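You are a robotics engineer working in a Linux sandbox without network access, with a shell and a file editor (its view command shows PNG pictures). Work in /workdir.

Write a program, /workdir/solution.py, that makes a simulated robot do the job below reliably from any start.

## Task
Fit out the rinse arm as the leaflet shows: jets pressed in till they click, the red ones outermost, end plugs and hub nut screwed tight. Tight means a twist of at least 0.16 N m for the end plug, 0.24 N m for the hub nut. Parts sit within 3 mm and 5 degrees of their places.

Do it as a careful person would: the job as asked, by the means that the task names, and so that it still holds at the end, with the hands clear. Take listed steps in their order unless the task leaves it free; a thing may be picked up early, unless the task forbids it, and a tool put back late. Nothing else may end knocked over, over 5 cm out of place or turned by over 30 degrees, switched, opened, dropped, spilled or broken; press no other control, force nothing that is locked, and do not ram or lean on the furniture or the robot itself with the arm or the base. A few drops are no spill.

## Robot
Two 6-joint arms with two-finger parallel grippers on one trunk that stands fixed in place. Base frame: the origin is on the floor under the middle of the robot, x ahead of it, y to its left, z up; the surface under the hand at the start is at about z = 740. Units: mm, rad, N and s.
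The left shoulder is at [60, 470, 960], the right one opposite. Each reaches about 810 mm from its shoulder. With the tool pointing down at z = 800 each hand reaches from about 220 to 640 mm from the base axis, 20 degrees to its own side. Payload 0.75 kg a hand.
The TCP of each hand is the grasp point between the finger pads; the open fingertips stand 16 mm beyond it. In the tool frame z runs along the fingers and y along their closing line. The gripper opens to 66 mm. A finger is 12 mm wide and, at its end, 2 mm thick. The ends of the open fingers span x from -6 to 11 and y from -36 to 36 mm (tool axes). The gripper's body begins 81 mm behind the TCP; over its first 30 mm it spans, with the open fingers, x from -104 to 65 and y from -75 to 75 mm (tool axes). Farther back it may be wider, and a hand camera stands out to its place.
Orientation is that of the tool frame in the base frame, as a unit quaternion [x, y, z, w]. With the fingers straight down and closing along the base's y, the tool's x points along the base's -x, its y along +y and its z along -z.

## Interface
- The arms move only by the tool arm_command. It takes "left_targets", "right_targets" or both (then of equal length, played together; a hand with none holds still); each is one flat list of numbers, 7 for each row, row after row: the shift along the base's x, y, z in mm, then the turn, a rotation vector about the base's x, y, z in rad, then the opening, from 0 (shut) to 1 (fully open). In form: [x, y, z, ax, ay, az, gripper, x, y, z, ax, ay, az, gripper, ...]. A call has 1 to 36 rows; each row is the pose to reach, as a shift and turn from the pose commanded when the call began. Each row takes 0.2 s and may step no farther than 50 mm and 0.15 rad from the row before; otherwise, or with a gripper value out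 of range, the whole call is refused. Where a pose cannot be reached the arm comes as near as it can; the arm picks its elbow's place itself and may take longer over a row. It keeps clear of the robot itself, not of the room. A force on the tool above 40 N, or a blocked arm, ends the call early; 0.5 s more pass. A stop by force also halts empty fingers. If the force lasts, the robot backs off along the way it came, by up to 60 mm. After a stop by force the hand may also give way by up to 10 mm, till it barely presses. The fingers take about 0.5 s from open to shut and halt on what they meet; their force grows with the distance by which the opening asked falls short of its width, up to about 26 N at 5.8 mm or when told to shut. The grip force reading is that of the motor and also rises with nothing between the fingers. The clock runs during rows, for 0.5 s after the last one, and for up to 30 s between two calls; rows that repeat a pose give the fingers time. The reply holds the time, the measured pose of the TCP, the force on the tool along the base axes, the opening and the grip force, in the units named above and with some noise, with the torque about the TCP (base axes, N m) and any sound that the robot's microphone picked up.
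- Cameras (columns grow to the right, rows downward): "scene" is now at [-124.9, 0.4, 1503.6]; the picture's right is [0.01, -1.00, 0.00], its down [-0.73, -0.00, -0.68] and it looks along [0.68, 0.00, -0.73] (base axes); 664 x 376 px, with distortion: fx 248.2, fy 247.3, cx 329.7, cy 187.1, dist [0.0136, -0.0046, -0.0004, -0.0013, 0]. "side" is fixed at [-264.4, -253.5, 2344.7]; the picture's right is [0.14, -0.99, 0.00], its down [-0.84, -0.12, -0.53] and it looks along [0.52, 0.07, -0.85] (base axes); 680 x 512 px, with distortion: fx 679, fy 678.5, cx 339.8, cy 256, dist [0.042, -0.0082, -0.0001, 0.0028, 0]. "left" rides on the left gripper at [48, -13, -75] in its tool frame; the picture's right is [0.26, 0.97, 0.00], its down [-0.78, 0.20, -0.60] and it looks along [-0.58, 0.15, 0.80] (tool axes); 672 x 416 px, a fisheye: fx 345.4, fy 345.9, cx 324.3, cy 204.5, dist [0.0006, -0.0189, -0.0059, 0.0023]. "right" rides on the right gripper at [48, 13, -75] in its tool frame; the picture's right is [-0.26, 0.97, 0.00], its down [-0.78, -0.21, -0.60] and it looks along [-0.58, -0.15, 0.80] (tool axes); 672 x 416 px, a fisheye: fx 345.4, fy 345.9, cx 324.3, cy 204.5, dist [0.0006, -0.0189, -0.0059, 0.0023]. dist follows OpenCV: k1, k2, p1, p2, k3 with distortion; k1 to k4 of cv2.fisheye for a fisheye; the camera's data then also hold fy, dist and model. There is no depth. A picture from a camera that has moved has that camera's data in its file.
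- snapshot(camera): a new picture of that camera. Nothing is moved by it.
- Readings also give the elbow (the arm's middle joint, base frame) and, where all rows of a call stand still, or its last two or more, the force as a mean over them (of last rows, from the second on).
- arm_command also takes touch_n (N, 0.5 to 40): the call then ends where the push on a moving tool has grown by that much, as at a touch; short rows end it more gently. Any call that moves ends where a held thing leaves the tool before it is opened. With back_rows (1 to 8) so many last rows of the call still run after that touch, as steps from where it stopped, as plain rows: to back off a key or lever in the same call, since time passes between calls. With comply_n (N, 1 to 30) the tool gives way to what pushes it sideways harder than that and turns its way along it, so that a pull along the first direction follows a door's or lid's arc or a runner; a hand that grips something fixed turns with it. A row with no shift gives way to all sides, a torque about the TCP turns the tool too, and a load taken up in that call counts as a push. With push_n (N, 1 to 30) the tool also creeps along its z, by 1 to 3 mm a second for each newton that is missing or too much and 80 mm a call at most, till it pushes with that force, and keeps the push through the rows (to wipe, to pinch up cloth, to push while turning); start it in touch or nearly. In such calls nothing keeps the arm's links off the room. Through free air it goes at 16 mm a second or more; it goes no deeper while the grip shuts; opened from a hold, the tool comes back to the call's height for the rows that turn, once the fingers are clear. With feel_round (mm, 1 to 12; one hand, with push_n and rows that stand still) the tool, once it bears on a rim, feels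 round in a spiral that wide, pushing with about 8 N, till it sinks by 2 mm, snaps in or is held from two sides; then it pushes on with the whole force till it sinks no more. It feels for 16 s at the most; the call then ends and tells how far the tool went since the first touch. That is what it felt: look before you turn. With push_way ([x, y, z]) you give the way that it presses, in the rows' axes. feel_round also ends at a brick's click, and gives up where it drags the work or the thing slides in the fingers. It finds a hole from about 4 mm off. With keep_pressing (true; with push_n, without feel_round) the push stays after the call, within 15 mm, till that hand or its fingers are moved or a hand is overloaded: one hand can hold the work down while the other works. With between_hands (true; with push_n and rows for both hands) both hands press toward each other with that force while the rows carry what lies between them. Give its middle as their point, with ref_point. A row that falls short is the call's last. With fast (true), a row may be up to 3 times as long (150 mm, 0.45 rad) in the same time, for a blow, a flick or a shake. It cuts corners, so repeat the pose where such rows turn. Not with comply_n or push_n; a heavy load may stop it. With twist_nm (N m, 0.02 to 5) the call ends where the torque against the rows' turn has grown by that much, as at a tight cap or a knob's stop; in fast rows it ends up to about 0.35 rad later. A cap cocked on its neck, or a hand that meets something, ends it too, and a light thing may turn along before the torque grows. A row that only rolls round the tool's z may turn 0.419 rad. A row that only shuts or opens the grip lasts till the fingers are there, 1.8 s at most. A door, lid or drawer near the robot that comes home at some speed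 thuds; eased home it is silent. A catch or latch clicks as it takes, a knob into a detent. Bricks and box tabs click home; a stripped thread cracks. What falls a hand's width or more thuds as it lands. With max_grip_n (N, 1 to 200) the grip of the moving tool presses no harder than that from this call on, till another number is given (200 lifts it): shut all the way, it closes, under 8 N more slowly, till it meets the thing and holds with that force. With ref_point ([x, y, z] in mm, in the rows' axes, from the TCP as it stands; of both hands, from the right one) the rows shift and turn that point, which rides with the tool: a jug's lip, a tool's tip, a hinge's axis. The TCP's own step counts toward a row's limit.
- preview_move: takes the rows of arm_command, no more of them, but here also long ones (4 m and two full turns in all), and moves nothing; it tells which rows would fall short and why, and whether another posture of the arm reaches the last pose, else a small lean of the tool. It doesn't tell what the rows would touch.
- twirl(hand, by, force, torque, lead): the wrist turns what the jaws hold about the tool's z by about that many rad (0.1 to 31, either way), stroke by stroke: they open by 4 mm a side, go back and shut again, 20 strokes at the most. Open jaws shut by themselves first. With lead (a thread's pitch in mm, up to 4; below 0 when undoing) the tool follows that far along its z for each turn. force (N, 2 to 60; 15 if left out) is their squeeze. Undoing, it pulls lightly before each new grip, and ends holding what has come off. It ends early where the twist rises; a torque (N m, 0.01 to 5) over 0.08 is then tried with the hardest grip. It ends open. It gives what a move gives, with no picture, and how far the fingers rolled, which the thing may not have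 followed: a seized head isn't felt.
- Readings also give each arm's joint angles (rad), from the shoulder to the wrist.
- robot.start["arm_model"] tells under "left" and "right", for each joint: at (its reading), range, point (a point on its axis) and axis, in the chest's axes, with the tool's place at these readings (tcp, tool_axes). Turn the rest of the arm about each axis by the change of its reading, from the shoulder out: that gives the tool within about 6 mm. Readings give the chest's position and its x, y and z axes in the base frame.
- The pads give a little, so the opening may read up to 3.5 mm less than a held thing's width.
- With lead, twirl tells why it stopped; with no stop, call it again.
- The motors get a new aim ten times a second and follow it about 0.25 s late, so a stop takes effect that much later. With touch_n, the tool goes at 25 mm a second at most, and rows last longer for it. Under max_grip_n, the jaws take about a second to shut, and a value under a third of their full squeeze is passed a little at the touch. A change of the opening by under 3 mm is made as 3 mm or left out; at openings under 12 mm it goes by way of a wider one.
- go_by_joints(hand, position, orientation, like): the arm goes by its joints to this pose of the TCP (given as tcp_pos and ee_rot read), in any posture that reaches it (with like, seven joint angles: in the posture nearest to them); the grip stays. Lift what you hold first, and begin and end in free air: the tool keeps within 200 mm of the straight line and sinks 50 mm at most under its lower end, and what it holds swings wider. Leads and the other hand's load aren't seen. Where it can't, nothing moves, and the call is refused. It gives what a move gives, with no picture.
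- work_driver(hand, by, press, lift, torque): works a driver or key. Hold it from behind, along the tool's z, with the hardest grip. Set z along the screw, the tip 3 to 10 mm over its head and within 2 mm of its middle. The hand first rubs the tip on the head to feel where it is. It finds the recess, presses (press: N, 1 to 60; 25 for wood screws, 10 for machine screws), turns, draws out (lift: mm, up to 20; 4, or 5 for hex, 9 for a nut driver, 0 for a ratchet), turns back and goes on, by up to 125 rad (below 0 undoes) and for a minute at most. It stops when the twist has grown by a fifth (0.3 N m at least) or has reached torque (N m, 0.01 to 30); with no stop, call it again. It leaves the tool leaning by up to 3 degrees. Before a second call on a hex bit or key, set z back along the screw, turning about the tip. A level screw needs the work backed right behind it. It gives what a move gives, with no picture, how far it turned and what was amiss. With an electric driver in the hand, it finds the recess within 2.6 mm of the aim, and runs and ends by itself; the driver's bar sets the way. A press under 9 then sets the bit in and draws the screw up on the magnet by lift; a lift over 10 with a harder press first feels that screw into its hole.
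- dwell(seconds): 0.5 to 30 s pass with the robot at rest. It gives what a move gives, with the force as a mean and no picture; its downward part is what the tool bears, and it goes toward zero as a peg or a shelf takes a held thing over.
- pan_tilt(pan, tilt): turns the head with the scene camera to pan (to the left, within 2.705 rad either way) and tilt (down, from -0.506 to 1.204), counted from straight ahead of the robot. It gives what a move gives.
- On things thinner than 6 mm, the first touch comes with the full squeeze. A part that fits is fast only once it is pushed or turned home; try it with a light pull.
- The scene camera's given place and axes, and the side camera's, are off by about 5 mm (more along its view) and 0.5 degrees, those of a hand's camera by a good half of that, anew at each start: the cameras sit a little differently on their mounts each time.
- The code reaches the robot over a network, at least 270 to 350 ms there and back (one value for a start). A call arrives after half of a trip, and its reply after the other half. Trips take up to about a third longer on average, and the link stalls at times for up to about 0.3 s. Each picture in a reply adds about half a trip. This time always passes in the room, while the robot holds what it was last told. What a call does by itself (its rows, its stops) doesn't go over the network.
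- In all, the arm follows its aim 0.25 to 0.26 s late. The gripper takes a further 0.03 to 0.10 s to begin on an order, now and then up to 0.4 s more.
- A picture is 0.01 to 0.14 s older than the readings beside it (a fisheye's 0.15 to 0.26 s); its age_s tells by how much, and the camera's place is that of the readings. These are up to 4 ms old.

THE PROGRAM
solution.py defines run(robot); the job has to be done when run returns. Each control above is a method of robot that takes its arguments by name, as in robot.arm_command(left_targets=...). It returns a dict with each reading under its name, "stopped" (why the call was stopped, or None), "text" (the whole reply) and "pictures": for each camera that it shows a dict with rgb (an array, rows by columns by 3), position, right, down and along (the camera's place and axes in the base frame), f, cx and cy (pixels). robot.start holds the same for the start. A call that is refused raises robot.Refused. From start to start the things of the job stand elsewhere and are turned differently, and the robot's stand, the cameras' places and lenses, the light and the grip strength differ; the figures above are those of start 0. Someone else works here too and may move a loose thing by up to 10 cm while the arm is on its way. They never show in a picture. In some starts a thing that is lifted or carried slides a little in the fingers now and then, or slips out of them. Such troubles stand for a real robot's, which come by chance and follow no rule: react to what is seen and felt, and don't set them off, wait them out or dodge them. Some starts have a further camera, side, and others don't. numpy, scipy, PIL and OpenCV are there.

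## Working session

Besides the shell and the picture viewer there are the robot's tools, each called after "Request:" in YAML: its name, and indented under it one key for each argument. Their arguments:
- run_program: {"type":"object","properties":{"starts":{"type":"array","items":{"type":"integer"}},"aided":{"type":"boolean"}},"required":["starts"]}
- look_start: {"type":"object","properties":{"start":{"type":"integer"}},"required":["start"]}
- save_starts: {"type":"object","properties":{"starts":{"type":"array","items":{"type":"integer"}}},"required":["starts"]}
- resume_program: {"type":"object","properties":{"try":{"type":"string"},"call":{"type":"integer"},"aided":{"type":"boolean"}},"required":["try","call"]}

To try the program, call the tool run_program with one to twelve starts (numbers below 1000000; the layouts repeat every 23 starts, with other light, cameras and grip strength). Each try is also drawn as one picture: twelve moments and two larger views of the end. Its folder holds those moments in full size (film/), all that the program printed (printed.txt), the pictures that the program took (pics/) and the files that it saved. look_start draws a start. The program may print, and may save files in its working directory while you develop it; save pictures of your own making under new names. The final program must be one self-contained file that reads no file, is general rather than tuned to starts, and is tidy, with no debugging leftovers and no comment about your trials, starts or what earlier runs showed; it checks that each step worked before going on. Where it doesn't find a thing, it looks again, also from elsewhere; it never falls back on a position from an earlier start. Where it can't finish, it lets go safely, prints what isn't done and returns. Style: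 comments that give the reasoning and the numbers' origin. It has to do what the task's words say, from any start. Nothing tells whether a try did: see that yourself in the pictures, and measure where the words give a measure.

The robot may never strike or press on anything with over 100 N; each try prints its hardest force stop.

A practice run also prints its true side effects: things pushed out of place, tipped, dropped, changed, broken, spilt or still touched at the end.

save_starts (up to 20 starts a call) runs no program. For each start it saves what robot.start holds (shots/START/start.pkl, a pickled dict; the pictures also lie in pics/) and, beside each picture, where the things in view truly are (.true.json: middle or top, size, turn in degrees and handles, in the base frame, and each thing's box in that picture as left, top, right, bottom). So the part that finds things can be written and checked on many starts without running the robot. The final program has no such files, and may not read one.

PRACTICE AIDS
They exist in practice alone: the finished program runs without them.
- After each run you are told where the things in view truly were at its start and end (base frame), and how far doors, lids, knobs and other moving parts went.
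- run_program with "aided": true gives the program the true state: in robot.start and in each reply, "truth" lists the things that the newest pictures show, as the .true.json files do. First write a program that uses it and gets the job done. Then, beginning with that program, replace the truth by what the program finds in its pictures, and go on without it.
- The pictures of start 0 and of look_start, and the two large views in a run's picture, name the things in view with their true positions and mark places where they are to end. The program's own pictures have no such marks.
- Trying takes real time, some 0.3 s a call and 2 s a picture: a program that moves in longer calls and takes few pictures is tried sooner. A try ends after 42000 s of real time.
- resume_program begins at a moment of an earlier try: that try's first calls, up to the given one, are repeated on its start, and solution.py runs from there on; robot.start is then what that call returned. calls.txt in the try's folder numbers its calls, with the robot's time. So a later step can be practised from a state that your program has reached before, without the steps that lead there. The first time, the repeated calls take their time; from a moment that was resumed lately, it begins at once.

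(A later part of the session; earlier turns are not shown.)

```bash
cd /workdir; python3 -c "
import cv2,numpy as np
ims=[cv2.imread(f'shots/{s}/pics/000_scene.png') for s in range(12)]
print([i.shape for i in ims])
ims=[cv2.resize(i,(664,376)) for i in ims]
cv2.imwrite('/tmp/m.png',np.vstack([np.hstack(ims[i:i+3]) for i in range(0,12,3)]))
"; for n in "bearing bush" "hub seal" "hub cover" "hub nut" "left jet rack" "right jet rack"; do grep "$n" truths.txt | cut -c1-90; done
```

```text
[(376, 664, 3), (376, 664, 3), (376, 664, 3), (376, 664, 3), (376, 664, 3), (376, 664, 3), (376, 664, 3), (376, 664, 3), (376, 664, 3), (376, 664, 3), (376, 664, 3), (376, 664, 3)]
    bearing bush [490.0, 129.0, 750.0] [25.0, 25.0, 20.0] -87.0 [740.0, 760.0]
    bearing bush [556.0, 140.0, 750.0] [25.0, 25.0, 20.0] -81.0 [740.0, 760.0]
    bearing bush [533.0, 206.0, 750.0] [25.0, 25.0, 20.0] -106.0 [740.0, 760.0]
    bearing bush [476.0, 101.0, 750.0] [25.0, 25.0, 20.0] -57.0 [740.0, 760.0]
    bearing bush [523.0, 175.0, 750.0] [25.0, 25.0, 20.0] -105.0 [740.0, 760.0]
    bearing bush [460.0, 107.0, 750.0] [25.0, 25.0, 20.0] -69.0 [740.0, 760.0]
    bearing bush [525.0, 122.0, 750.0] [25.0, 25.0, 20.0] -118.0 [740.0, 760.0]
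    bearing bush [525.0, 166.0, 750.0] [25.0, 25.0, 20.0] -56.0 [740.0, 760.0]
    bearing bush [580.0, 205.0, 750.0] [25.0, 25.0, 20.0] -96.0 [740.0, 760.0]
    bearing bush [432.0, 93.0, 750.0] [25.0, 25.0, 20.0] -70.0 [740.0, 760.0]
    bearing bush [519.0, 122.0, 750.0] [25.0, 25.0, 20.0] -115.0 [740.0, 760.0]
    bearing bush [511.0, 62.0, 750.0] [25.0, 25.0, 20.0] -105.0 [740.0, 760.0]
    bearing bush [516.0, 127.0, 750.0] [25.0, 25.0, 20.0] -125.0 [740.0, 760.0]
    bearing bush [443.0, 110.0, 750.0] [25.0, 25.0, 20.0] -116.0 [740.0, 760.0]
    bearing bush [547.0, 119.0, 750.0] [25.0, 25.0, 20.0] -64.0 [740.0, 760.0]
    bearing bush [543.0, 207.0, 750.0] [25.0, 25.0, 20.0] -85.0 [740.0, 760.0]
    bearing bush [445.0, 85.0, 750.0] [25.0, 25.0, 20.0] -84.0 [740.0, 760.0]
    bearing bush [466.0, 152.0, 750.0] [25.0, 25.0, 20.0] -81.0 [740.0, 760.0]
    bearing bush [467.0, 178.0, 750.0] [25.0, 25.0, 20.0] -92.0 [740.0, 760.0]
    bearing bush [562.0, 122.0, 750.0] [25.0, 25.0, 20.0] -63.0 [740.0, 760.0]
    bearing bush [495.0, 172.0, 750.0] [25.0, 25.0, 20.0] -85.0 [740.0, 760.0]
    bearing bush [560.0, 200.0, 750.0] [25.0, 25.0, 20.0] -100.0 [740.0, 760.0]
    bearing bush [447.0, 131.0, 750.0] [25.0, 25.0, 20.0] -101.0 [740.0, 760.0]
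    hub seal [687.0, 166.0, 744.0] [44.0, 44.0, 9.0] -125.0 [740.0, 749.0]
    hub seal [651.0, 155.0, 744.0] [44.0, 44.0, 9.0] -73.0 [740.0, 749.0]
    hub seal [626.0, 136.0, 744.0] [44.0, 44.0, 9.0] -61.0 [740.0, 749.0]
    hub seal [560.0, 155.0, 744.0] [44.0, 44.0, 9.0] -123.0 [740.0, 749.0]
    hub seal [671.0, 170.0, 744.0] [44.0, 44.0, 9.0] -94.0 [740.0, 749.0]
    hub seal [621.0, 156.0, 744.0] [44.0, 44.0, 9.0] -86.0 [740.0, 749.0]
    hub seal [670.0, 187.0, 744.0] [44.0, 44.0, 9.0] -57.0 [740.0, 749.0]
    hub seal [707.0, 156.0, 744.0] [44.0, 44.0, 9.0] -103.0 [740.0, 749.0]
    hub seal [716.0, 177.0, 744.0] [44.0, 44.0, 9.0] -94.0 [740.0, 749.0]
    hub seal [674.0, 144.0, 744.0] [44.0, 44.0, 9.0] -100.0 [740.0, 749.0]
    hub seal [701.0, 159.0, 744.0] [44.0, 44.0, 9.0] -86.0 [740.0, 749.0]
    hub seal [707.0, 163.0, 744.0] [44.0, 44.0, 9.0] -110.0 [740.0, 749.0]
    hub seal [613.0, 141.0, 744.0] [44.0, 44.0, 9.0] -105.0 [740.0, 749.0]
    hub seal [524.0, 125.0, 744.0] [44.0, 44.0, 9.0] -130.0 [740.0, 749.0]
    hub seal [708.0, 182.0, 744.0] [44.0, 44.0, 9.0] -111.0 [740.0, 749.0]
    hub seal [610.0, 209.0, 744.0] [44.0, 44.0, 9.0] -126.0 [740.0, 749.0]
    hub seal [535.0, 147.0, 744.0] [44.0, 44.0, 9.0] -84.0 [740.0, 749.0]
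    hub seal [585.0, 176.0, 744.0] [44.0, 44.0, 9.0] -120.0 [740.0, 749.0]
    hub seal [529.0, 148.0, 744.0] [44.0, 44.0, 9.0] -61.0 [740.0, 749.0]
    hub seal [682.0, 177.0, 744.0] [44.0, 44.0, 9.0] -80.0 [740.0, 749.0]
    hub seal [575.0, 212.0, 744.0] [44.0, 44.0, 9.0] -61.0 [740.0, 749.0]
    hub seal [703.0, 186.0, 744.0] [44.0, 44.0, 9.0] -59.0 [740.0, 749.0]
    hub seal [546.0, 153.0, 744.0] [44.0, 44.0, 9.0] -80.0 [740.0, 749.0]
    hub cover [687.0, -425.0, 744.0] [50.0, 50.0, 8.0] -95.0 [740.0, 748.0]
    hub cover [686.0, -492.0, 744.0] [50.0, 50.0, 8.0] -103.0 [740.0, 748.0]
    hub cover [664.0, -420.0, 744.0] [50.0, 50.0, 8.0] -59.0 [740.0, 748.0]
    hub cover [695.0, -463.0, 744.0] [50.0, 50.0, 8.0] -66.0 [740.0, 748.0]
    hub cover [673.0, -482.0, 744.0] [50.0, 50.0, 8.0] -55.0 [740.0, 748.0]
    hub cover [698.0, -451.0, 744.0] [50.0, 50.0, 8.0] -73.0 [740.0, 748.0]
    hub cover [659.0, -431.0, 744.0] [50.0, 50.0, 8.0] -89.0 [740.0, 748.0]
    hub cover [688.0, -478.0, 744.0] [50.0, 50.0, 8.0] -120.0 [740.0, 748.0]
    hub cover [699.0, -473.0, 744.0] [50.0, 50.0, 8.0] -84.0 [740.0, 748.0]
    hub cover [704.0, -495.0, 744.0] [50.0, 50.0, 8.0] -52.0 [740.0, 748.0]
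    hub cover [693.0, -482.0, 744.0] [50.0, 50.0, 8.0] -87.0 [740.0, 748.0]
    hub cover [761.0, -424.0, 744.0] [50.0, 50.0, 8.0] -121.0 [740.0, 748.0]
    hub cover [680.0, -503.0, 744.0] [50.0, 50.0, 8.0] -123.0 [740.0, 748.0]
    hub cover [680.0, -432.0, 744.0] [50.0, 50.0, 8.0] -63.0 [740.0, 748.0]
    hub cover [655.0, -489.0, 744.0] [50.0, 50.0, 8.0] -126.0 [740.0, 748.0]
    hub cover [712.0, -435.0, 744.0] [50.0, 50.0, 8.0] -78.0 [740.0, 748.0]
    hub cover [729.0, -485.0, 744.0] [50.0, 50.0, 8.0] -91.0 [740.0, 748.0]
    hub cover [675.0, -441.0, 744.0] [50.0, 50.0, 8.0] -103.0 [740.0, 748.0]
    hub cover [713.0, -467.0, 744.0] [50.0, 50.0, 8.0] -64.0 [740.0, 748.0]
    hub cover [634.0, -455.0, 744.0] [50.0, 50.0, 8.0] -78.0 [740.0, 748.0]
    hub cover [717.0, -384.0, 744.0] [50.0, 50.0, 8.0] -82.0 [740.0, 748.0]
    hub cover [775.0, -384.0, 744.0] [50.0, 50.0, 8.0] -66.0 [740.0, 748.0]
    hub cover [624.0, -444.0, 744.0] [50.0, 50.0, 8.0] -85.0 [740.0, 748.0]
    hub nut [599.0, -435.0, 747.0] [32.0, 32.0, 15.0] -127.0 [740.0, 755.0]
    hub nut [514.0, -485.0, 747.0] [32.0, 32.0, 15.0] -126.0 [740.0, 755.0]
    hub nut [494.0, -395.0, 747.0] [32.0, 32.0, 15.0] -56.0 [740.0, 755.0]
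    hub nut [474.0, -397.0, 747.0] [32.0, 32.0, 15.0] -71.0 [740.0, 755.0]
    hub nut [580.0, -428.0, 747.0] [32.0, 32.0, 15.0] -63.0 [740.0, 755.0]
    hub nut [575.0, -454.0, 747.0] [32.0, 32.0, 15.0] -69.0 [740.0, 755.0]
    hub nut [441.0, -450.0, 747.0] [32.0, 32.0, 15.0] -111.0 [740.0, 755.0]
    hub nut [450.0, -459.0, 747.0] [32.0, 32.0, 15.0] -70.0 [740.0, 755.0]
    hub nut [475.0, -477.0, 747.0] [32.0, 32.0, 15.0] -60.0 [740.0, 755.0]
    hub nut [654.0, -412.0, 747.0] [32.0, 32.0, 15.0] -90.0 [740.0, 755.0]
    hub nut [566.0, -437.0, 747.0] [32.0, 32.0, 15.0] -111.0 [740.0, 755.0]
    hub nut [665.0, -442.0, 747.0] [32.0, 32.0, 15.0] -128.0 [740.0, 755.0]
    hub nut [509.0, -416.0, 747.0] [32.0, 32.0, 15.0] -93.0 [740.0, 755.0]
    hub nut [558.0, -459.0, 747.0] [32.0, 32.0, 15.0] -121.0 [740.0, 755.0]
    hub nut [553.0, -490.0, 747.0] [32.0, 32.0, 15.0] -62.0 [740.0, 755.0]
    hub nut [435.0, -381.0, 747.0] [32.0, 32.0, 15.0] -98.0 [740.0, 755.0]
    hub nut [470.0, -436.0, 747.0] [32.0, 32.0, 15.0] -108.0 [740.0, 755.0]
    hub nut [555.0, -488.0, 747.0] [32.0, 32.0, 15.0] -70.0 [740.0, 755.0]
    hub nut [583.0, -509.0, 747.0] [32.0, 32.0, 15.0] -104.0 [740.0, 755.0]
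    hub nut [481.0, -382.0, 747.0] [32.0, 32.0, 15.0] -81.0 [740.0, 755.0]
    hub nut [681.0, -469.0, 747.0] [32.0, 32.0, 15.0] -62.0 [740.0, 755.0]
    hub nut [600.0, -432.0, 747.0] [32.0, 32.0, 15.0] -77.0 [740.0, 755.0]
    hub nut [515.0, -432.0, 747.0] [32.0, 32.0, 15.0] -80.0 [740.0, 755.0]
    left jet rack [385.0, -75.0, 748.0] [200.0, 50.0, 16.0] -88.0 [740.0, 756.0]
    left jet rack [427.0, -74.0, 748.0] [200.0, 50.0, 16.0] -109.0 [740.0, 756.0]
    left jet rack [434.0, 45.0, 748.0] [200.0, 50.0, 16.0] -79.0 [740.0, 756.0]
    left jet rack [408.0, 43.0, 748.0] [200.0, 50.0, 16.0] -90.0 [740.0, 756.0]
    left jet rack [430.0, 38.0, 748.0] [200.0, 50.0, 16.0] -74.0 [740.0, 756.0]
    left jet rack [380.0, -56.0, 748.0] [200.0, 50.0, 16.0] -67.0 [740.0, 756.0]
    left jet rack [445.0, 65.0, 748.0] [200.0, 50.0, 16.0] -99.0 [740.0, 756.0]
    left jet rack [441.0, -23.0, 748.0] [200.0, 50.0, 16.0] -99.0 [740.0, 756.0]
    left jet rack [380.0, 16.0, 748.0] [200.0, 50.0, 16.0] -127.0 [740.0, 756.0]
    left jet rack [469.0, -58.0, 748.0] [200.0, 50.0, 16.0] -96.0 [740.0, 756.0]
    left jet rack [491.0, -13.0, 748.0] [200.0, 50.0, 16.0] -82.0 [740.0, 756.0]
    left jet rack [417.0, 50.0, 748.0] [200.0, 50.0, 16.0] -97.0 [740.0, 756.0]
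    left jet rack [400.0, -44.0, 748.0] [200.0, 50.0, 16.0] -97.0 [740.0, 756.0]
    left jet rack [351.0, -84.0, 748.0] [200.0, 50.0, 16.0] -63.0 [740.0, 756.0]
    left jet rack [391.0, -63.0, 748.0] [200.0, 50.0, 16.0] -111.0 [740.0, 756.0]
    left jet rack [448.0, 71.0, 748.0] [200.0, 50.0, 16.0] -56.0 [740.0, 756.0]
    left jet rack [357.0, -66.0, 748.0] [200.0, 50.0, 16.0] -63.0 [740.0, 756.0]
    left jet rack [443.0, -45.0, 748.0] [200.0, 50.0, 16.0] -81.0 [740.0, 756.0]
    left jet rack [373.0, -11.0, 748.0] [200.0, 50.0, 16.0] -91.0 [740.0, 756.0]
    left jet rack [449.0, 62.0, 748.0] [200.0, 50.0, 16.0] -73.0 [740.0, 756.0]
    left jet rack [467.0, -98.0, 748.0] [200.0, 50.0, 16.0] -92.0 [740.0, 756.0]
    left jet rack [478.0, 14.0, 748.0] [200.0, 50.0, 16.0] -100.0 [740.0, 756.0]
    left jet rack [405.0, -27.0, 748.0] [200.0, 50.0, 16.0] -115.0 [740.0, 756.0]
    right jet rack [395.0, -314.0, 748.0] [200.0, 50.0, 16.0] -93.0 [740.0, 756.0]
    right jet rack [443.0, -332.0, 748.0] [200.0, 50.0, 16.0] -66.0 [740.0, 756.0]
    right jet rack [413.0, -331.0, 748.0] [200.0, 50.0, 16.0] -95.0 [740.0, 756.0]
    right jet rack [334.0, -216.0, 748.0] [200.0, 50.0, 16.0] -78.0 [740.0, 756.0]
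    right jet rack [499.0, -373.0, 748.0] [200.0, 50.0, 16.0] -93.0 [740.0, 756.0]
    right jet rack [381.0, -300.0, 748.0] [200.0, 50.0, 16.0] -118.0 [740.0, 756.0]
    right jet rack [457.0, -194.0, 748.0] [200.0, 50.0, 16.0] -92.0 [740.0, 756.0]
    right jet rack [455.0, -301.0, 748.0] [200.0, 50.0, 16.0] -103.0 [740.0, 756.0]
    right jet rack [483.0, -288.0, 748.0] [200.0, 50.0, 16.0] -95.0 [740.0, 756.0]
    right jet rack [343.0, -201.0, 748.0] [200.0, 50.0, 16.0] -68.0 [740.0, 756.0]
    right jet rack [377.0, -232.0, 748.0] [200.0, 50.0, 16.0] -82.0 [740.0, 756.0]
    right jet rack [485.0, -379.0, 748.0] [200.0, 50.0, 16.0] -95.0 [740.0, 756.0]
    right jet rack [402.0, -300.0, 748.0] [200.0, 50.0, 16.0] -118.0 [740.0, 756.0]
    right jet rack [444.0, -359.0, 748.0] [200.0, 50.0, 16.0] -73.0 [740.0, 756.0]
    right jet rack [478.0, -329.0, 748.0] [200.0, 50.0, 16.0] -103.0 [740.0, 756.0]
    right jet rack [501.0, -370.0, 748.0] [200.0, 50.0, 16.0] -87.0 [740.0, 756.0]
    right jet rack [381.0, -287.0, 748.0] [200.0, 50.0, 16.0] -106.0 [740.0, 756.0]
    right jet rack [338.0, -228.0, 748.0] [200.0, 50.0, 16.0] -93.0 [740.0, 756.0]
    right jet rack [425.0, -287.0, 748.0] [200.0, 50.0, 16.0] -56.0 [740.0, 756.0]
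    right jet rack [455.0, -236.0, 748.0] [200.0, 50.0, 16.0] -114.0 [740.0, 756.0]
    right jet rack [352.0, -236.0, 748.0] [200.0, 50.0, 16.0] -88.0 [740.0, 756.0]
    right jet rack [380.0, -285.0, 748.0] [200.0, 50.0, 16.0] -97.0 [740.0, 756.0]
    right jet rack [370.0, -246.0, 748.0] [200.0, 50.0, 16.0] -85.0 [740.0, 756.0]
```

View /tmp/m.png

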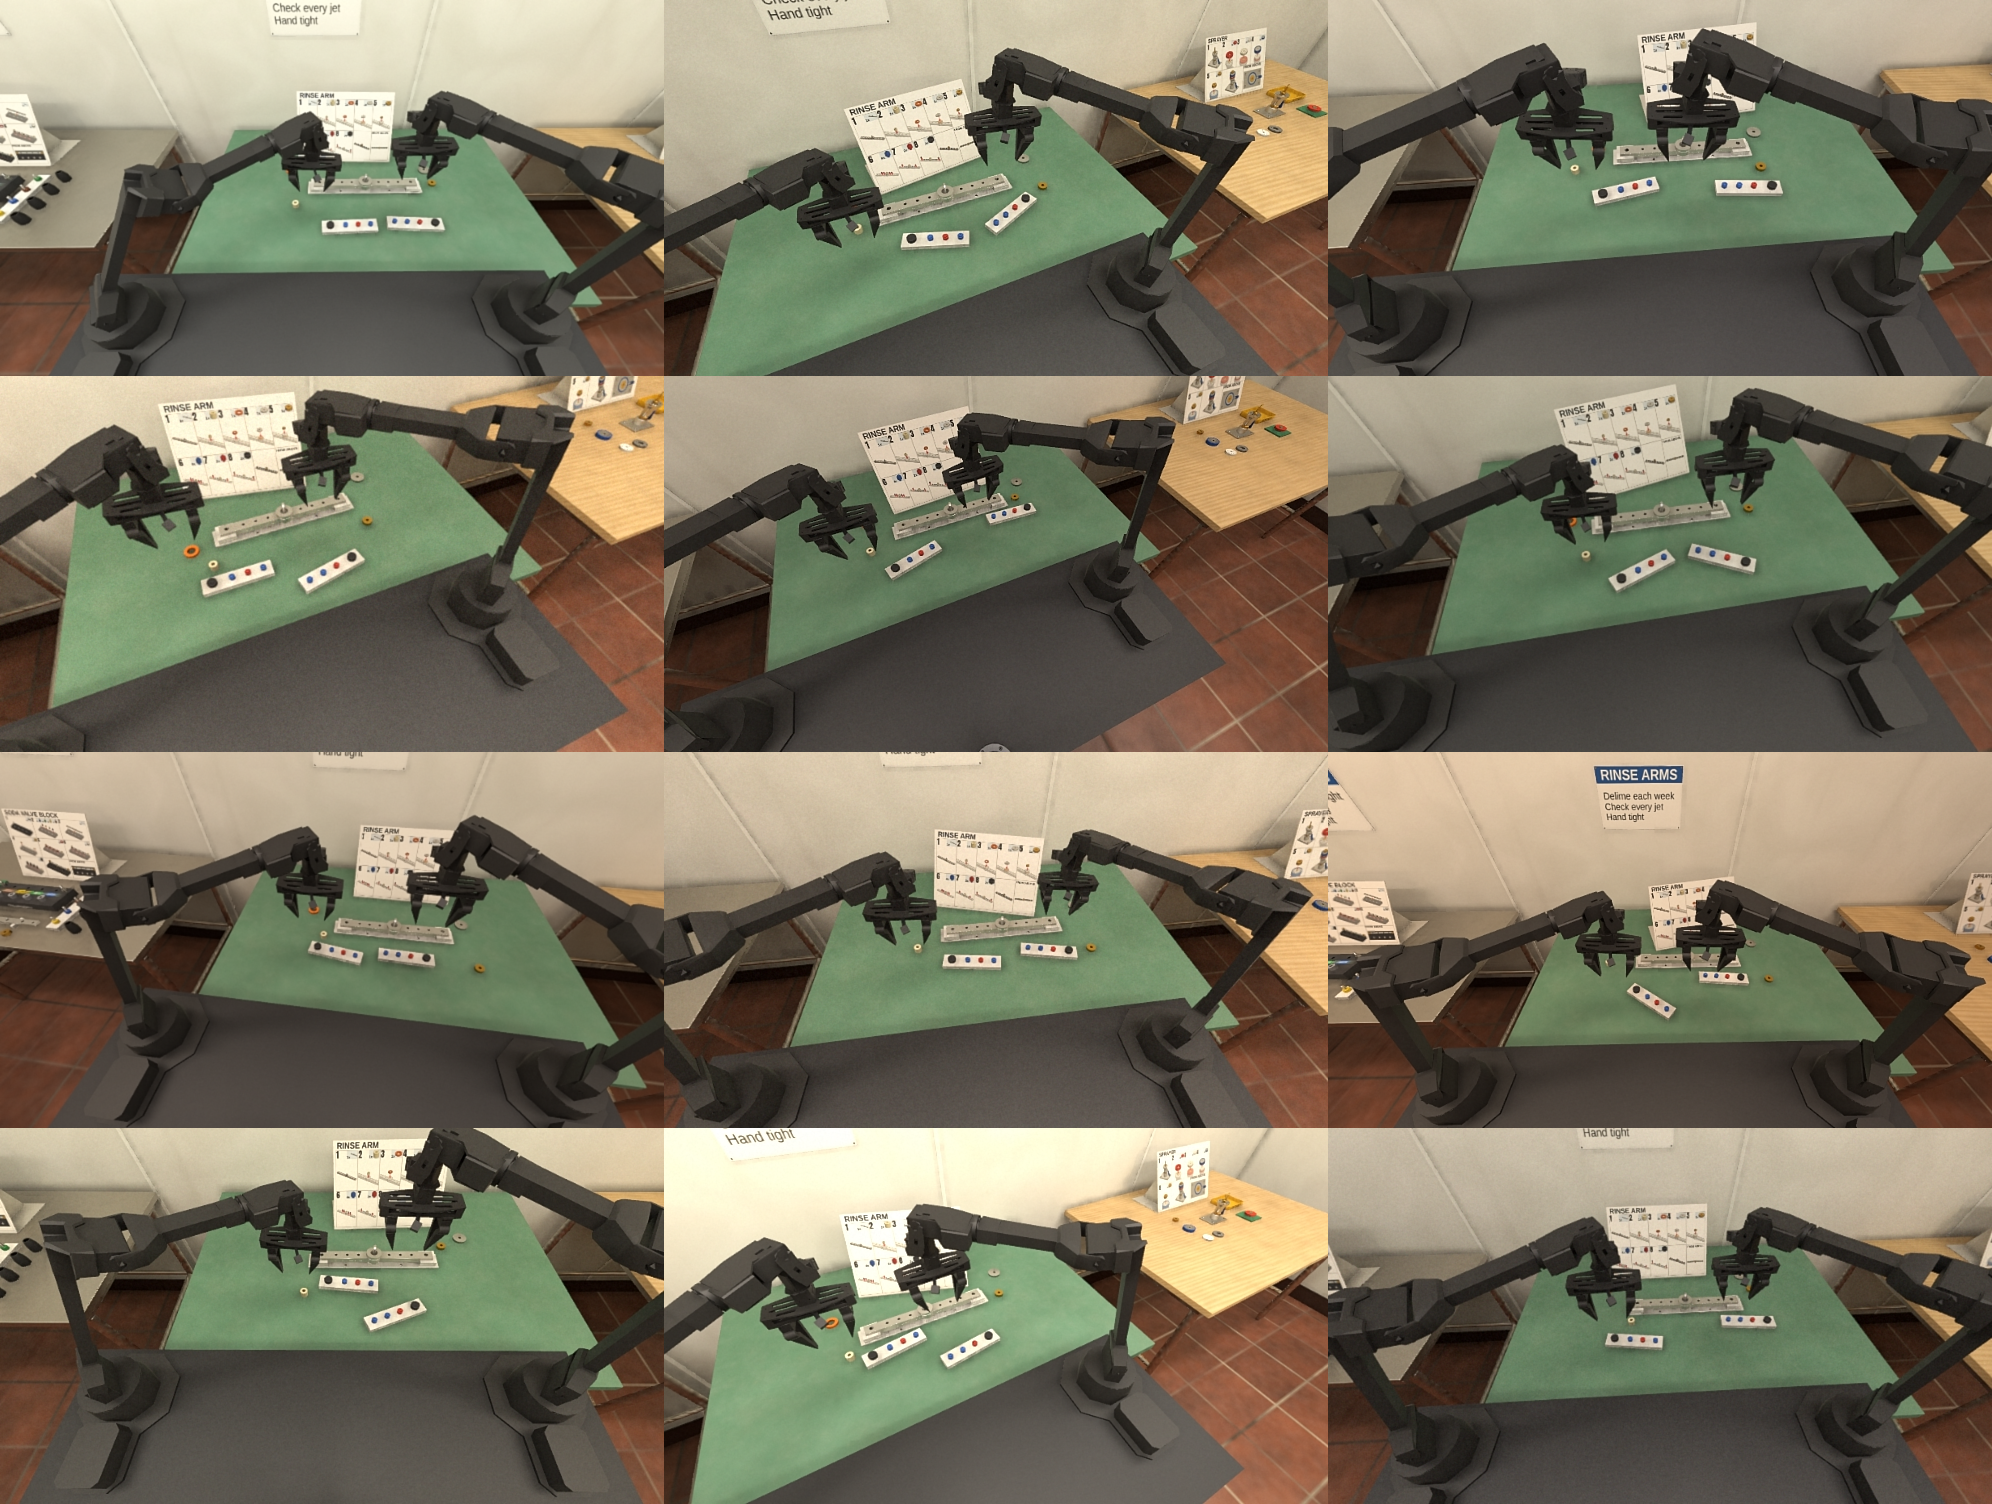

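```bash
mkdir -p /workdir/dev; cd /workdir; cat > dev/lib0.py <<'EOF'
import numpy as np, cv2, pickle, time
from scipy.spatial.transform import Rotation as Rot
DOWN = np.array([[-1,0,0],[0,1,0],[0,0,-1.]])
LOG=[]
class R:
    def __init__(s, robot):
        s.r=robot; s.last=robot.start; s.grip={'left':1.,'right':1.}
    def pose(s,h):
        return np.array(s.last[h+'_tcp_pos']), Rot.from_quat(s.last[h+'_ee_rot']).as_matrix()
    def call(s,name,**k):
        t=time.time()
        out=getattr(s.r,name)(**k)
        if 'left_tcp_pos' in out: s.last=out
        LOG.append((name,k,out))
        h=k.get('hand') or ('left' if 'left_targets' in k else 'right')
        print(len(LOG),name,{a:b for a,b in k.items() if 'targets' not in a},'t',out.get('t'),'stop',out.get('stopped'),out.get(h+'_tcp_pos'),out.get(h+'_ee_rot'),out.get(h+'_force'),out.get(h+'_ft_torque'),out.get(h+'_finger_gap'),out.get(h+'_finger_force'),list(out.get('pictures',{})), 'real %.1f'%(time.time()-t))
        return out
    def rel(s,h,d=(0,0,0),rv=(0,0,0),g=None,step=40,rstep=0.12,hold=0,**k):
        d=np.array(d,float); rv=np.array(rv,float)
        if g is not None: s.grip[h]=g
        n=max(1,int(np.ceil(max(np.linalg.norm(d)/step,np.linalg.norm(rv)/rstep))))
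        rows=[]
        for i in list(range(1,n+1))+[n]*hold:
            rows+= list(d*i/n)+list(rv*i/n)+[s.grip[h]]
        return s.call('arm_command',**{h+'_targets':[float(x) for x in rows]},**k)
    def go(s,h,p,Rm=DOWN,it=1,**k):
        for i in range(it):
            p0,R0=s.pose(h)
            o=s.rel(h,np.array(p)-p0,Rot.from_matrix(Rm@R0.T).as_rotvec(),**k)
        return o
    def snap(s,c):
        return s.call('snapshot',camera=c)
def ori(yaw=0,pitch=0,roll=0):
    return Rot.from_euler('xyz',[roll,-pitch,yaw],degrees=True).as_matrix()@DOWN
def save():
    pickle.dump(LOG,open('log.pkl','wb'))
EOF
cat dev/lib0.py > solution.py; cat >> solution.py <<'EOF'
def run(robot):
    r=R(robot)
    o=r.go('left',[350,250,1000]); print(o['text'])
    o=r.go('right',[640,-100,1000],ori(0,25)); print(o['text']); o=r.snap('right'); print(o['text'])
    r.go('right',[700,-30,950],ori(0,30)); r.snap('right')
    r.go('right',[700,-130,950],ori(0,30)); r.snap('right')
    r.go('right',[700,-230,950],ori(0,30)); r.snap('right')
    r.go('right',[680,-230,880],ori(0,30)); r.snap('right')
    r.go('right',[680,-130,880],ori(0,30)); r.snap('right')
    r.go('right',[680,-30,880],ori(0,30)); r.snap('right')
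    r.go('right',[560,-150,900]); r.snap('right')
    r.go('right',[560,-150,850]); r.snap('right')
    r.go('right',[560,-300,820]); r.snap('right')
    r.go('right',[600,-435,790]); r.snap('right')
    r.go('right',[660,-425,790]); r.snap('right')
    r.go('right',[500,-350,900]);
    r.go('right',[390,-330,810]); r.snap('right')
    r.go('right',[350,-330,950]); 
    r.go('left',[490,129,800]); r.snap('left')
    r.go('left',[670,166,790]); r.snap('left')
    r.go('left',[560,20,840]); r.snap('left')
    r.snap('scene');r.snap('side')
    save()
EOF
```

```text
(no output)
```

Request:
run_program:
  starts: [0]
  aided: true

```text
start 0: the program ran to its end; ended at 41 s after 37 calls; force stops 1, the hardest at 40 N; side effects: none; picture: runs/003_start0/film.png
truly, at the start (base frame, mm): bearing bush middle [490.0, 129.0, 750.0], turned -87.0 degrees; hub seal middle [687.0, 166.0, 744.0], turned -125.0 degrees; hub cover middle [687.0, -425.0, 744.0], turned -95.0 degrees; red drive jet middle [386.0, -105.0, 760.0], turned -88.0 degrees; blue fan jet middle [384.0, -60.0, 760.0], turned -88.0 degrees; blue fan jet middle [388.0, -150.0, 760.0], turned -88.0 degrees; blue fan jet middle [396.0, -284.0, 760.0], turned -93.0 degrees; blue fan jet middle [398.0, -239.0, 760.0], turned -93.0 degrees; red drive jet middle [394.0, -329.0, 760.0], turned -93.0 degrees; end plug middle [382.0, -5.0, 759.0], turned -88.0 degrees; end plug middle [391.0, -384.0, 759.0], turned -93.0 degrees; hub nut middle [599.0, -435.0, 747.0], turned -127.0 degrees; left jet rack middle [385.0, -75.0, 748.0], turned -88.0 degrees; right jet rack middle [395.0, -314.0, 748.0], turned -93.0 degrees; rinse arm middle [585.0, -150.0, 785.0], turned -90.0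 degrees
truly, at the end (base frame, mm): bearing bush middle [490.0, 129.0, 750.0], turned -87.0 degrees; hub seal middle [687.0, 166.0, 744.0], turned -125.0 degrees; hub cover middle [687.0, -425.0, 744.0], turned -95.0 degrees; red drive jet middle [386.0, -105.0, 760.0], turned -88.0 degrees; blue fan jet middle [384.0, -60.0, 760.0], turned -88.0 degrees; blue fan jet middle [388.0, -150.0, 760.0], turned -88.0 degrees; blue fan jet middle [396.0, -284.0, 760.0], turned -93.0 degrees; blue fan jet middle [398.0, -239.0, 760.0], turned -93.0 degrees; red drive jet middle [394.0, -329.0, 760.0], turned -93.0 degrees; end plug middle [382.0, -5.0, 759.0], turned -88.0 degrees; end plug middle [391.0, -384.0, 759.0], turned -93.0 degrees; hub nut middle [599.0, -435.0, 747.0], turned -127.0 degrees; right jet rack middle [395.0, -314.0, 748.0], turned -93.0 degrees; rinse arm middle [585.0, -150.0, 785.0], turned -90.0 degrees; left jet rack middle [385.0, -75.0, 748.0], turned -88.0 degrees; leaflet middle [846.0, -74.0, 873.0], turned -92.0 degrees
 [22.1, 13.6, -1.4] [-0.16, 0.11, 0.04] 66.1 0.0 [] real 0.6
19 snapshot {'camera': 'right'} t None stop None None None None None None None ['right'] real 0.7
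20 arm_command {} t 22.1 stop None [559.2, -300.7, 825.2] [0.001, 1.0, 0.009, 0.0] [16.9, 5.4, -3.8] [-0.16, 0.17, 0.03] 66.1 0.0 [] real 0.7
21 snapshot {'camera': 'right'} t None stop None None None None None None None ['right'] real 0.7
22 arm_command {} t 24.5 stop None [593.4, -434.4, 802.8] [0.003, 1.0, 0.008, 0.003] [-12.8, -1.1, 2.6] [0.07, 0.25, -0.07] 66.1 0.1 [] real 0.7
23 snapshot {'camera': 'right'} t None stop None None None None None None None ['right'] real 0.8
24 arm_command {} t 26.3 stop None [662.2, -422.5, 788.9] [-0.006, 1.0, 0.001, 0.005] [-16.2, -1.1, 1.7] [0.07, -0.08, 0.02] 66.1 0.0 [] real 0.6
25 snapshot {'camera': 'right'} t None stop None None None None None None None ['right'] real 0.7
26 arm_command {} t 29.0 stop None [504.8, -350.2, 894.4] [-0.003, 1.0, -0.006, -0.005] [12.7, 3.1, -0.5] [-0.07, 0.06, 0.0] 66.1 0.0 [] real 1.0
27 arm_command {} t 30.7 stop None [388.7, -331.7, 815.6] [0.003, 1.0, -0.004, 0.001] [8.5, 4.3, -4.2] [-0.08, 0.14, 0.05] 66.1 0.0 [] real 0.7
28 snapshot {'camera': 'right'} t None stop None None None None None None None ['right'] real 0.8
29 arm_command {} t 32.9 stop None [349.5, -331.4, 949.7] [0.004, 1.0, -0.002, -0.002] [0.1, -0.9, -5.1] [-0.01, -0.17, 0.02] 66.1 0.1 [] real 0.7
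30 arm_command {} t 35.2 stop None [486.8, 133.8, 801.4] [0.001, 1.0, -0.001, -0.001] [-10.8, 8.3, 0.5] [-0.08, -0.2, -0.03] 66.1 0.0 [] real 1.0
31 snapshot {'camera': 'left'} t None stop None None None None None None None ['left'] real 0.7
32 arm_command {} t 37.7 stop stopped in row 4 (left hand): the force on the tool passed its limit at 40 N (the readings are from after the stop); the commanded pose is now the measured one [572.2, 143.0, 809.8] [-0.001, 1.0, -0.011, 0.015] [18.6, -11.3, -4.1] [0.11, 0.14, -0.01] 66.1 0.0 [] real 0.9
33 snapshot {'camera': 'left'} t None stop None None None None None None None ['left'] real 0.8
34 arm_command {} t 39.3 stop None [573.9, 135.3, 834.0] [-0.001, 0.999, -0.02, 0.029] [-18.0, 11.1, 1.8] [-0.08, -0.19, -0.02] 66.1 0.1 [] real 0.6
35 snapshot {'camera': 'left'} t None stop None None None None None None None ['left'] real 0.6
36 snapshot {'camera': 'scene'} t None stop None None None None None None None ['scene'] real 0.5
37 snapshot {'camera': 'side'} t None stop None None None None None None None ['side'] real 0.6
```

```bash
cd /workdir/runs/003_start0; ls . pics film; cat printed.txt | head -120; cat calls.txt | head -20
```

```text
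.:
calls.txt
film
film.png
log.pkl
pics
printed.txt
solution.py

film:
00_0s.png
01_6s.png
02_6s.png
03_12s.png
04_18s.png
05_24s.png
06_24s.png
07_31s.png
08_38s.png
09_40s.png
10_40s.png
11_41s.png

pics:
000_left.json
000_left.png
000_right.json
000_right.png
000_scene.json
000_scene.png
000_side.json
000_side.png
003_right.json
003_right.png
006_right.json
006_right.png
008_right.json
008_right.png
010_right.json
010_right.png
013_right.json
013_right.png
015_right.json
015_right.png
017_right.json
017_right.png
020_right.json
020_right.png
022_right.json
022_right.png
024_right.json
024_right.png
027_right.json
027_right.png
029_right.json
029_right.png
033_right.json
033_right.png
036_left.json
036_left.png
039_left.json
039_left.png
041_left.json
041_left.png
042_scene.json
042_scene.png
043_side.json
043_side.png
1 arm_command {} t 1.9 stop None [350.8, 248.6, 1000.5] [-0.001, 1.0, 0.001, -0.002] [8.8, -5.6, 1.2] [0.2, 0.08, -0.02] 66.1 0.0 [] real 0.8
t: 1.9
left_tcp_pos: [350.8, 248.6, 1000.5]
left_ee_rot: [-0.001, 1.0, 0.001, -0.002]
left_force: [8.8, -5.6, 1.2]
left_ft_torque: [0.2, 0.08, -0.02]
left_finger_gap: 66.1
left_finger_force: 0.0
left_joint angles: [0.649, 0.042, 0.0, 1.721, 0.002, 1.384, 0.651]
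left_elbow: [117.0, 426.0, 1256.9]
right_tcp_pos: [348.1, -231.3, 1050.6]
right_ee_rot: [-0.002, 1.0, -0.006, -0.005]
right_force: [2.0, 1.1, 1.3]
right_ft_torque: [-0.03, 0.17, 0.04]
right_finger_gap: 66.1
right_finger_force: 0.0
right_joint angles: [0.693, 0.059, 0.0, 1.529, -0.002, 1.567, 0.689]
right_elbow: [119.9, -421.0, 1255.9]
left joints allow a turn about the tool's z of: [3.665, -2.269]
chest position: [-0.0, -0.0, 960.0]
chest axes: [[1.0, 0.0, 0.0], [0.0, 1.0, 0.0], [0.0, 0.0, 1.0]]
head pan, tilt: [0.005, 0.82]
2 arm_command {} t 4.3 stop None [564.1, -132.0, 1008.0] [-0.002, 0.988, -0.001, 0.157] [-6.4, -4.9, -0.1] [0.18, -0.08, 0.04] 66.1 0.0 [] real 1.0
t: 4.3
left_tcp_pos: [350.3, 249.0, 1000.0]
left_ee_rot: [-0.001, 1.0, 0.001, -0.003]
left_force: [8.2, -6.7, 0.7]
left_ft_torque: [0.2, 0.06, -0.02]
left_finger_gap: 66.1
left_finger_force: 0.1
left_joint angles: [0.649, 0.04, 0.0, 1.724, 0.003, 1.384, 0.649]
left_elbow: [117.0, 427.0, 1256.8]
right_tcp_pos: [564.1, -132.0, 1008.0]
right_ee_rot: [-0.002, 0.988, -0.001, 0.157]
right_force: [-6.4, -4.9, -0.1]
right_ft_torque: [0.18, -0.08, 0.04]
right_finger_gap: 66.1
right_finger_force: 0.0
right_joint angles: [0.653, 0.944, 0.0, 0.251, -0.19, 1.693, 0.6]
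right_elbow: [281.0, -300.9, 1088.1]
right hand out of reach, approached as far as the arm can: row 7 (row 7: the arm is stretched; short by 11.0 mm and 0.017 rad)
right joints allow a turn about the tool's z of: [2.443, -3.665]
chest position: [-0.0, -0.0, 960.0]
chest axes: [[1.0, 0.0, 0.0], [0.0, 1.0, 0.0], [0.0, 0.0, 1.0]]
head pan, tilt: [0.005, 0.82]
3 snapshot {'camera': 'right'} t None stop None None None None None None None ['right'] real 0.9
taken
4 arm_command {} t 5.9 stop None [564.9, -131.7, 1008.5] [-0.003, 0.987, 0.001, 0.158] [-3.2, -1.6, 0.0] [0.2, -0.12, 0.05] 66.1 0.1 [] real 0.5
5 snapshot {'camera': 'right'} t None stop None None None None None None None ['right'] real 0.8
6 arm_command {} t 7.6 stop None [567.1, -132.2, 1005.3] [-0.003, 0.987, -0.002, 0.159] [-3.3, -1.5, 1.6] [-0.04, 0.23, -0.01] 66.1 0.1 [] real 0.5
7 snapshot {'camera': 'right'} t None stop None None None None None None None ['right'] real 0.6
8 arm_command {} t 10.0 stop None [674.3, -215.1, 958.0] [0.003, 0.971, 0.002, 0.239] [-3.2, -1.9, 2.1] [0.13, -0.05, 0.03] 66.1 0.0 [] real 0.8
9 snapshot {'camera': 'right'} t None stop None None None None None None None ['right'] real 0.7
10 arm_command {} t 12.1 stop None [676.9, -229.1, 863.3] [-0.005, 0.968, -0.004, 0.25] [18.5, 8.7, -1.7] [0.0, 0.19, -0.03] 66.1 0.0 [] real 0.7
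11 snapshot {'camera': 'right'} t None stop None None None None None None None ['right'] real 0.8
12 arm_command {} t 14.0 stop None [678.4, -167.1, 886.5] [-0.005, 0.964, 0.005, 0.265] [-7.5, -3.1, 1.0] [0.02, -0.12, 0.01] 66.1 0.0 [] real 0.6
13 snapshot {'camera': 'right'} t None stop None None None None None None None ['right'] real 0.6
14 arm_command {} t 15.7 stop None [679.2, -169.0, 887.0] [-0.002, 0.964, 0.004, 0.265] [-6.2, -3.2, 1.9] [0.09, -0.2, 0.04] 66.1 0.0 [] real 0.5
15 snapshot {'camera': 'right'} t None stop None None None None None None None ['right'] real 0.7
16 arm_command {} t 18.0 stop None [605.8, -158.3, 878.6] [0.001, 0.995, -0.004, 0.102] [9.4, 6.3, -3.5] [0.07, -0.21, 0.04] 66.1 0.2 [] real 0.8
17 snapshot {'camera': 'right'} t None stop None None None None None None None ['right'] real 0.8
18 arm_command {} t 19.8 stop None [559.8, -151.5, 851.9] [0.003, 1.0, -0.005, -0.001] [22.1, 13.6, -1.4] [-0.16, 0.11, 0.04] 66.1 0.0 [] real 0.6
19 snapshot {'camera': 'right'} t None stop None None None None None None None ['right'] real 0.7
20 arm_command {} t 22.1 stop None [559.2, -300.7, 825.2] [0.001, 1.0, 0.009, 0.0] [16.9, 5.4, -3.8] [-0.16, 0.17, 0.03] 66.1 0.0 [] real 0.7
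21 snapshot {'camera': 'right'} t None stop None None None None None None None ['right'] real 0.7
22 arm_command {} t 24.5 stop None [593.4, -434.4, 802.8] [0.003, 1.0, 0.008, 0.003] [-12.8, -1.1, 2.6] [0.07, 0.25, -0.07] 66.1 0.1 [] real 0.7
23 snapshot {'camera': 'right'} t None stop None None None None None None None ['right'] real 0.8
24 arm_command {} t 26.3 stop None [662.2, -422.5, 788.9] [-0.006, 1.0, 0.001, 0.005] [-16.2, -1.1, 1.7] [0.07, -0.08, 0.02] 66.1 0.0 [] real 0.6
25 snapshot {'camera': 'right'} t None stop None None None None None None None ['right'] real 0.7
26 arm_command {} t 29.0 stop None [504.8, -350.2, 894.4] [-0.003, 1.0, -0.006, -0.005] [12.7, 3.1, -0.5] [-0.07, 0.06, 0.0] 66.1 0.0 [] real 1.0
27 arm_command {} t 30.7 stop None [388.7, -331.7, 815.6] [0.003, 1.0, -0.004, 0.001] [8.5, 4.3, -4.2] [-0.08, 0.14, 0.05] 66.1 0.0 [] real 0.7
28 snapshot {'camera': 'right'} t None stop None None None None None None None ['right'] real 0.8
29 arm_command {} t 32.9 stop None [349.5, -331.4, 949.7] [0.004, 1.0, -0.002, -0.002] [0.1, -0.9, -5.1] [-0.01, -0.17, 0.02] 66.1 0.1 [] real 0.7
30 arm_command {} t 35.2 stop None [486.8, 133.8, 801.4] [0.001, 1.0, -0.001, -0.001] [-10.8, 8.3, 0.5] [-0.08, -0.2, -0.03] 66.1 0.0 [] real 1.0
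31 snapshot {'camera': 'left'} t None stop None None None None None None None ['left'] real 0.7
32 arm_command {} t 37.7 stop stopped in row 4 (left hand): the force on the tool passed its limit at 40 N (the readings are from after the stop); the commanded pose is now the measured one [572.2, 143.0, 809.8] [-0.001, 1.0, -0.011, 0.015] [18.6, -11.3, -4.1] [0.11, 0.14, -0.01] 66.1 0.0 [] real 0.9
33 snapshot {'camera': 'left'} t None stop None None None None None None None ['left'] real 0.8
34 arm_command {} t 39.3 stop None [573.9, 135.3, 834.0] [-0.001, 0.999, -0.02, 0.029] [-18.0, 11.1, 1.8] [-0.08, -0.19, -0.02] 66.1 0.1 [] real 0.6
35 snapshot {'camera': 'left'} t None stop None None None None None None None ['left'] real 0.6
36 snapshot {'camera': 'scene'} t None stop None None None None None None None ['scene'] real 0.5
37 snapshot {'camera': 'side'} t None stop None None None None None None None ['side'] real 0.6
1 1.9 s arm_command
2 4.3 s arm_command
3 4.7 s snapshot
4 5.9 s arm_command
5 6.3 s snapshot
6 7.6 s arm_command
7 7.9 s snapshot
8 10.0 s arm_command
9 10.4 s snapshot
10 12.1 s arm_command
11 12.5 s snapshot
12 14.0 s arm_command
13 14.4 s snapshot
14 15.7 s arm_command
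15 16.1 s snapshot
16 18.0 s arm_command
17 18.3 s snapshot
18 19.8 s arm_command
19 20.2 s snapshot
20 22.1 s arm_command
```

View /workdir/runs/003_start0/film.png

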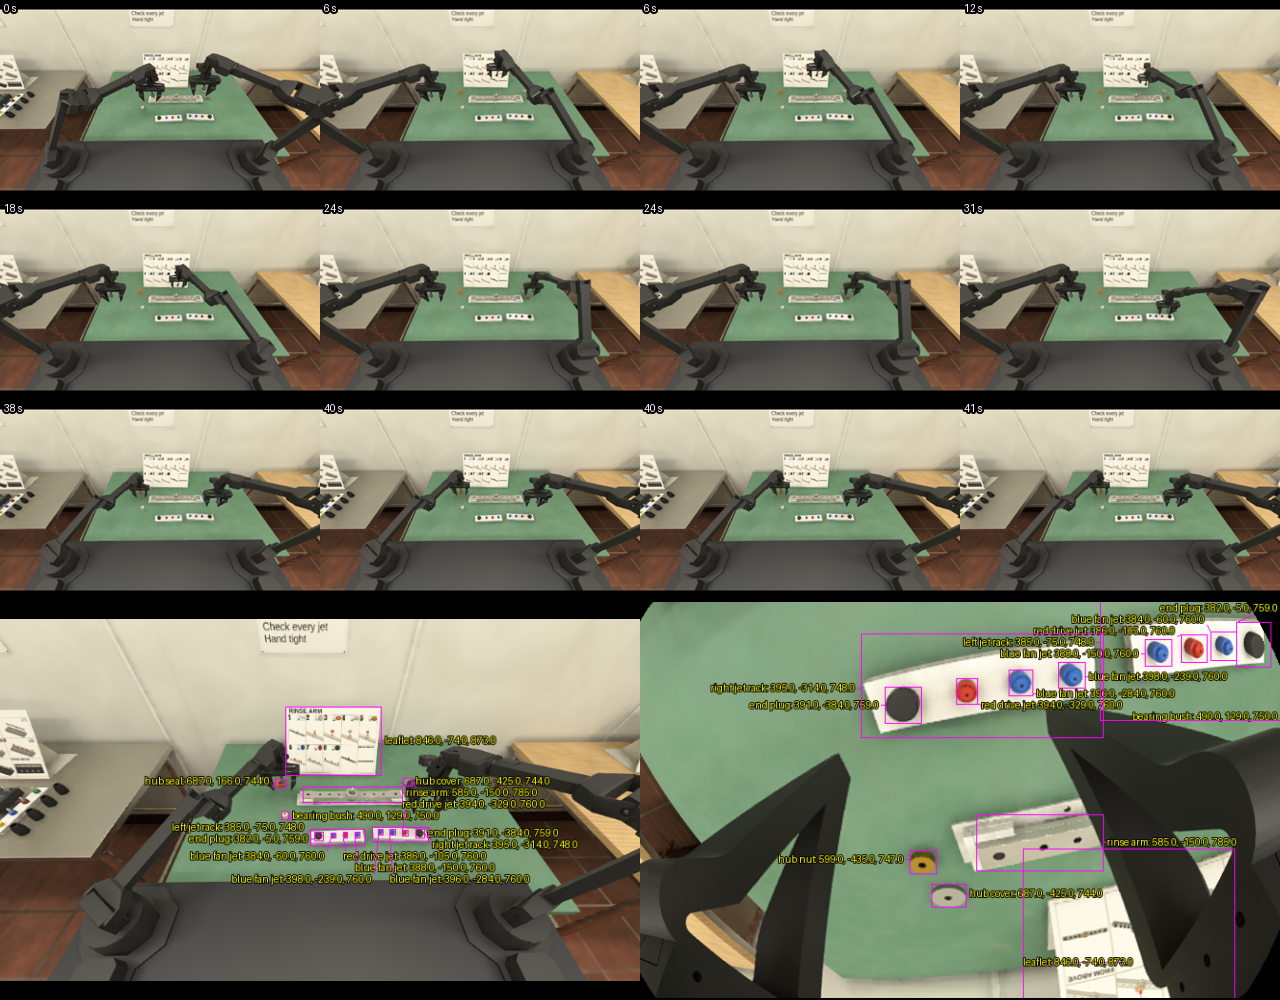

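```bash
cd /workdir; cat > dev/mont.py <<'EOF'
import sys,cv2,numpy as np,os
def mont(files,out='/tmp/m.png',cols=2,rot=True,scale=1.0,crop=None):
    ims=[]
    for f in files:
        im=cv2.imread(f) if isinstance(f,str) else f
        if crop: im=im[crop[1]:crop[3],crop[0]:crop[2]]
        if rot: im=cv2.rotate(im,cv2.ROTATE_180)
        im=cv2.resize(im,None,fx=scale,fy=scale,interpolation=cv2.INTER_CUBIC)
        if isinstance(f,str): cv2.putText(im,os.path.basename(f)[:-4],(3,14),0,0.5,(255,0,255),1)
        ims.append(im)
    h=max(i.shape[0] for i in ims);w=max(i.shape[1] for i in ims)
    ims=[cv2.copyMakeBorder(i,0,h-i.shape[0],0,w-i.shape[1],0) for i in ims]
    while len(ims)%cols: ims.append(np.zeros_like(ims[0]))
    cv2.imwrite(out,np.vstack([np.hstack(ims[i:i+cols]) for i in range(0,len(ims),cols)]))
if __name__=='__main__':
    import argparse
    a=argparse.ArgumentParser();a.add_argument('f',nargs='+');a.add_argument('-o',default='/tmp/m.png');a.add_argument('-c',type=int,default=2);a.add_argument('-s',type=float,default=1);a.add_argument('-n',action='store_true');a.add_argument('--crop',type=int,nargs=4)
    a=a.parse_args();mont(a.f,a.o,a.c,not a.n,a.s,a.crop)
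EOF
cd runs/003_start0/pics; python3 /workdir/dev/mont.py 003_right.png 010_right.png 013_right.png 015_right.png -s 1.4 -o /tmp/m.png;  python3 /workdir/dev/mont.py 020_right.png 022_right.png 024_right.png 027_right.png 029_right.png 033_right.png 036_left.png 039_left.png -o /tmp/m2.png
```

```text
(no output)
```

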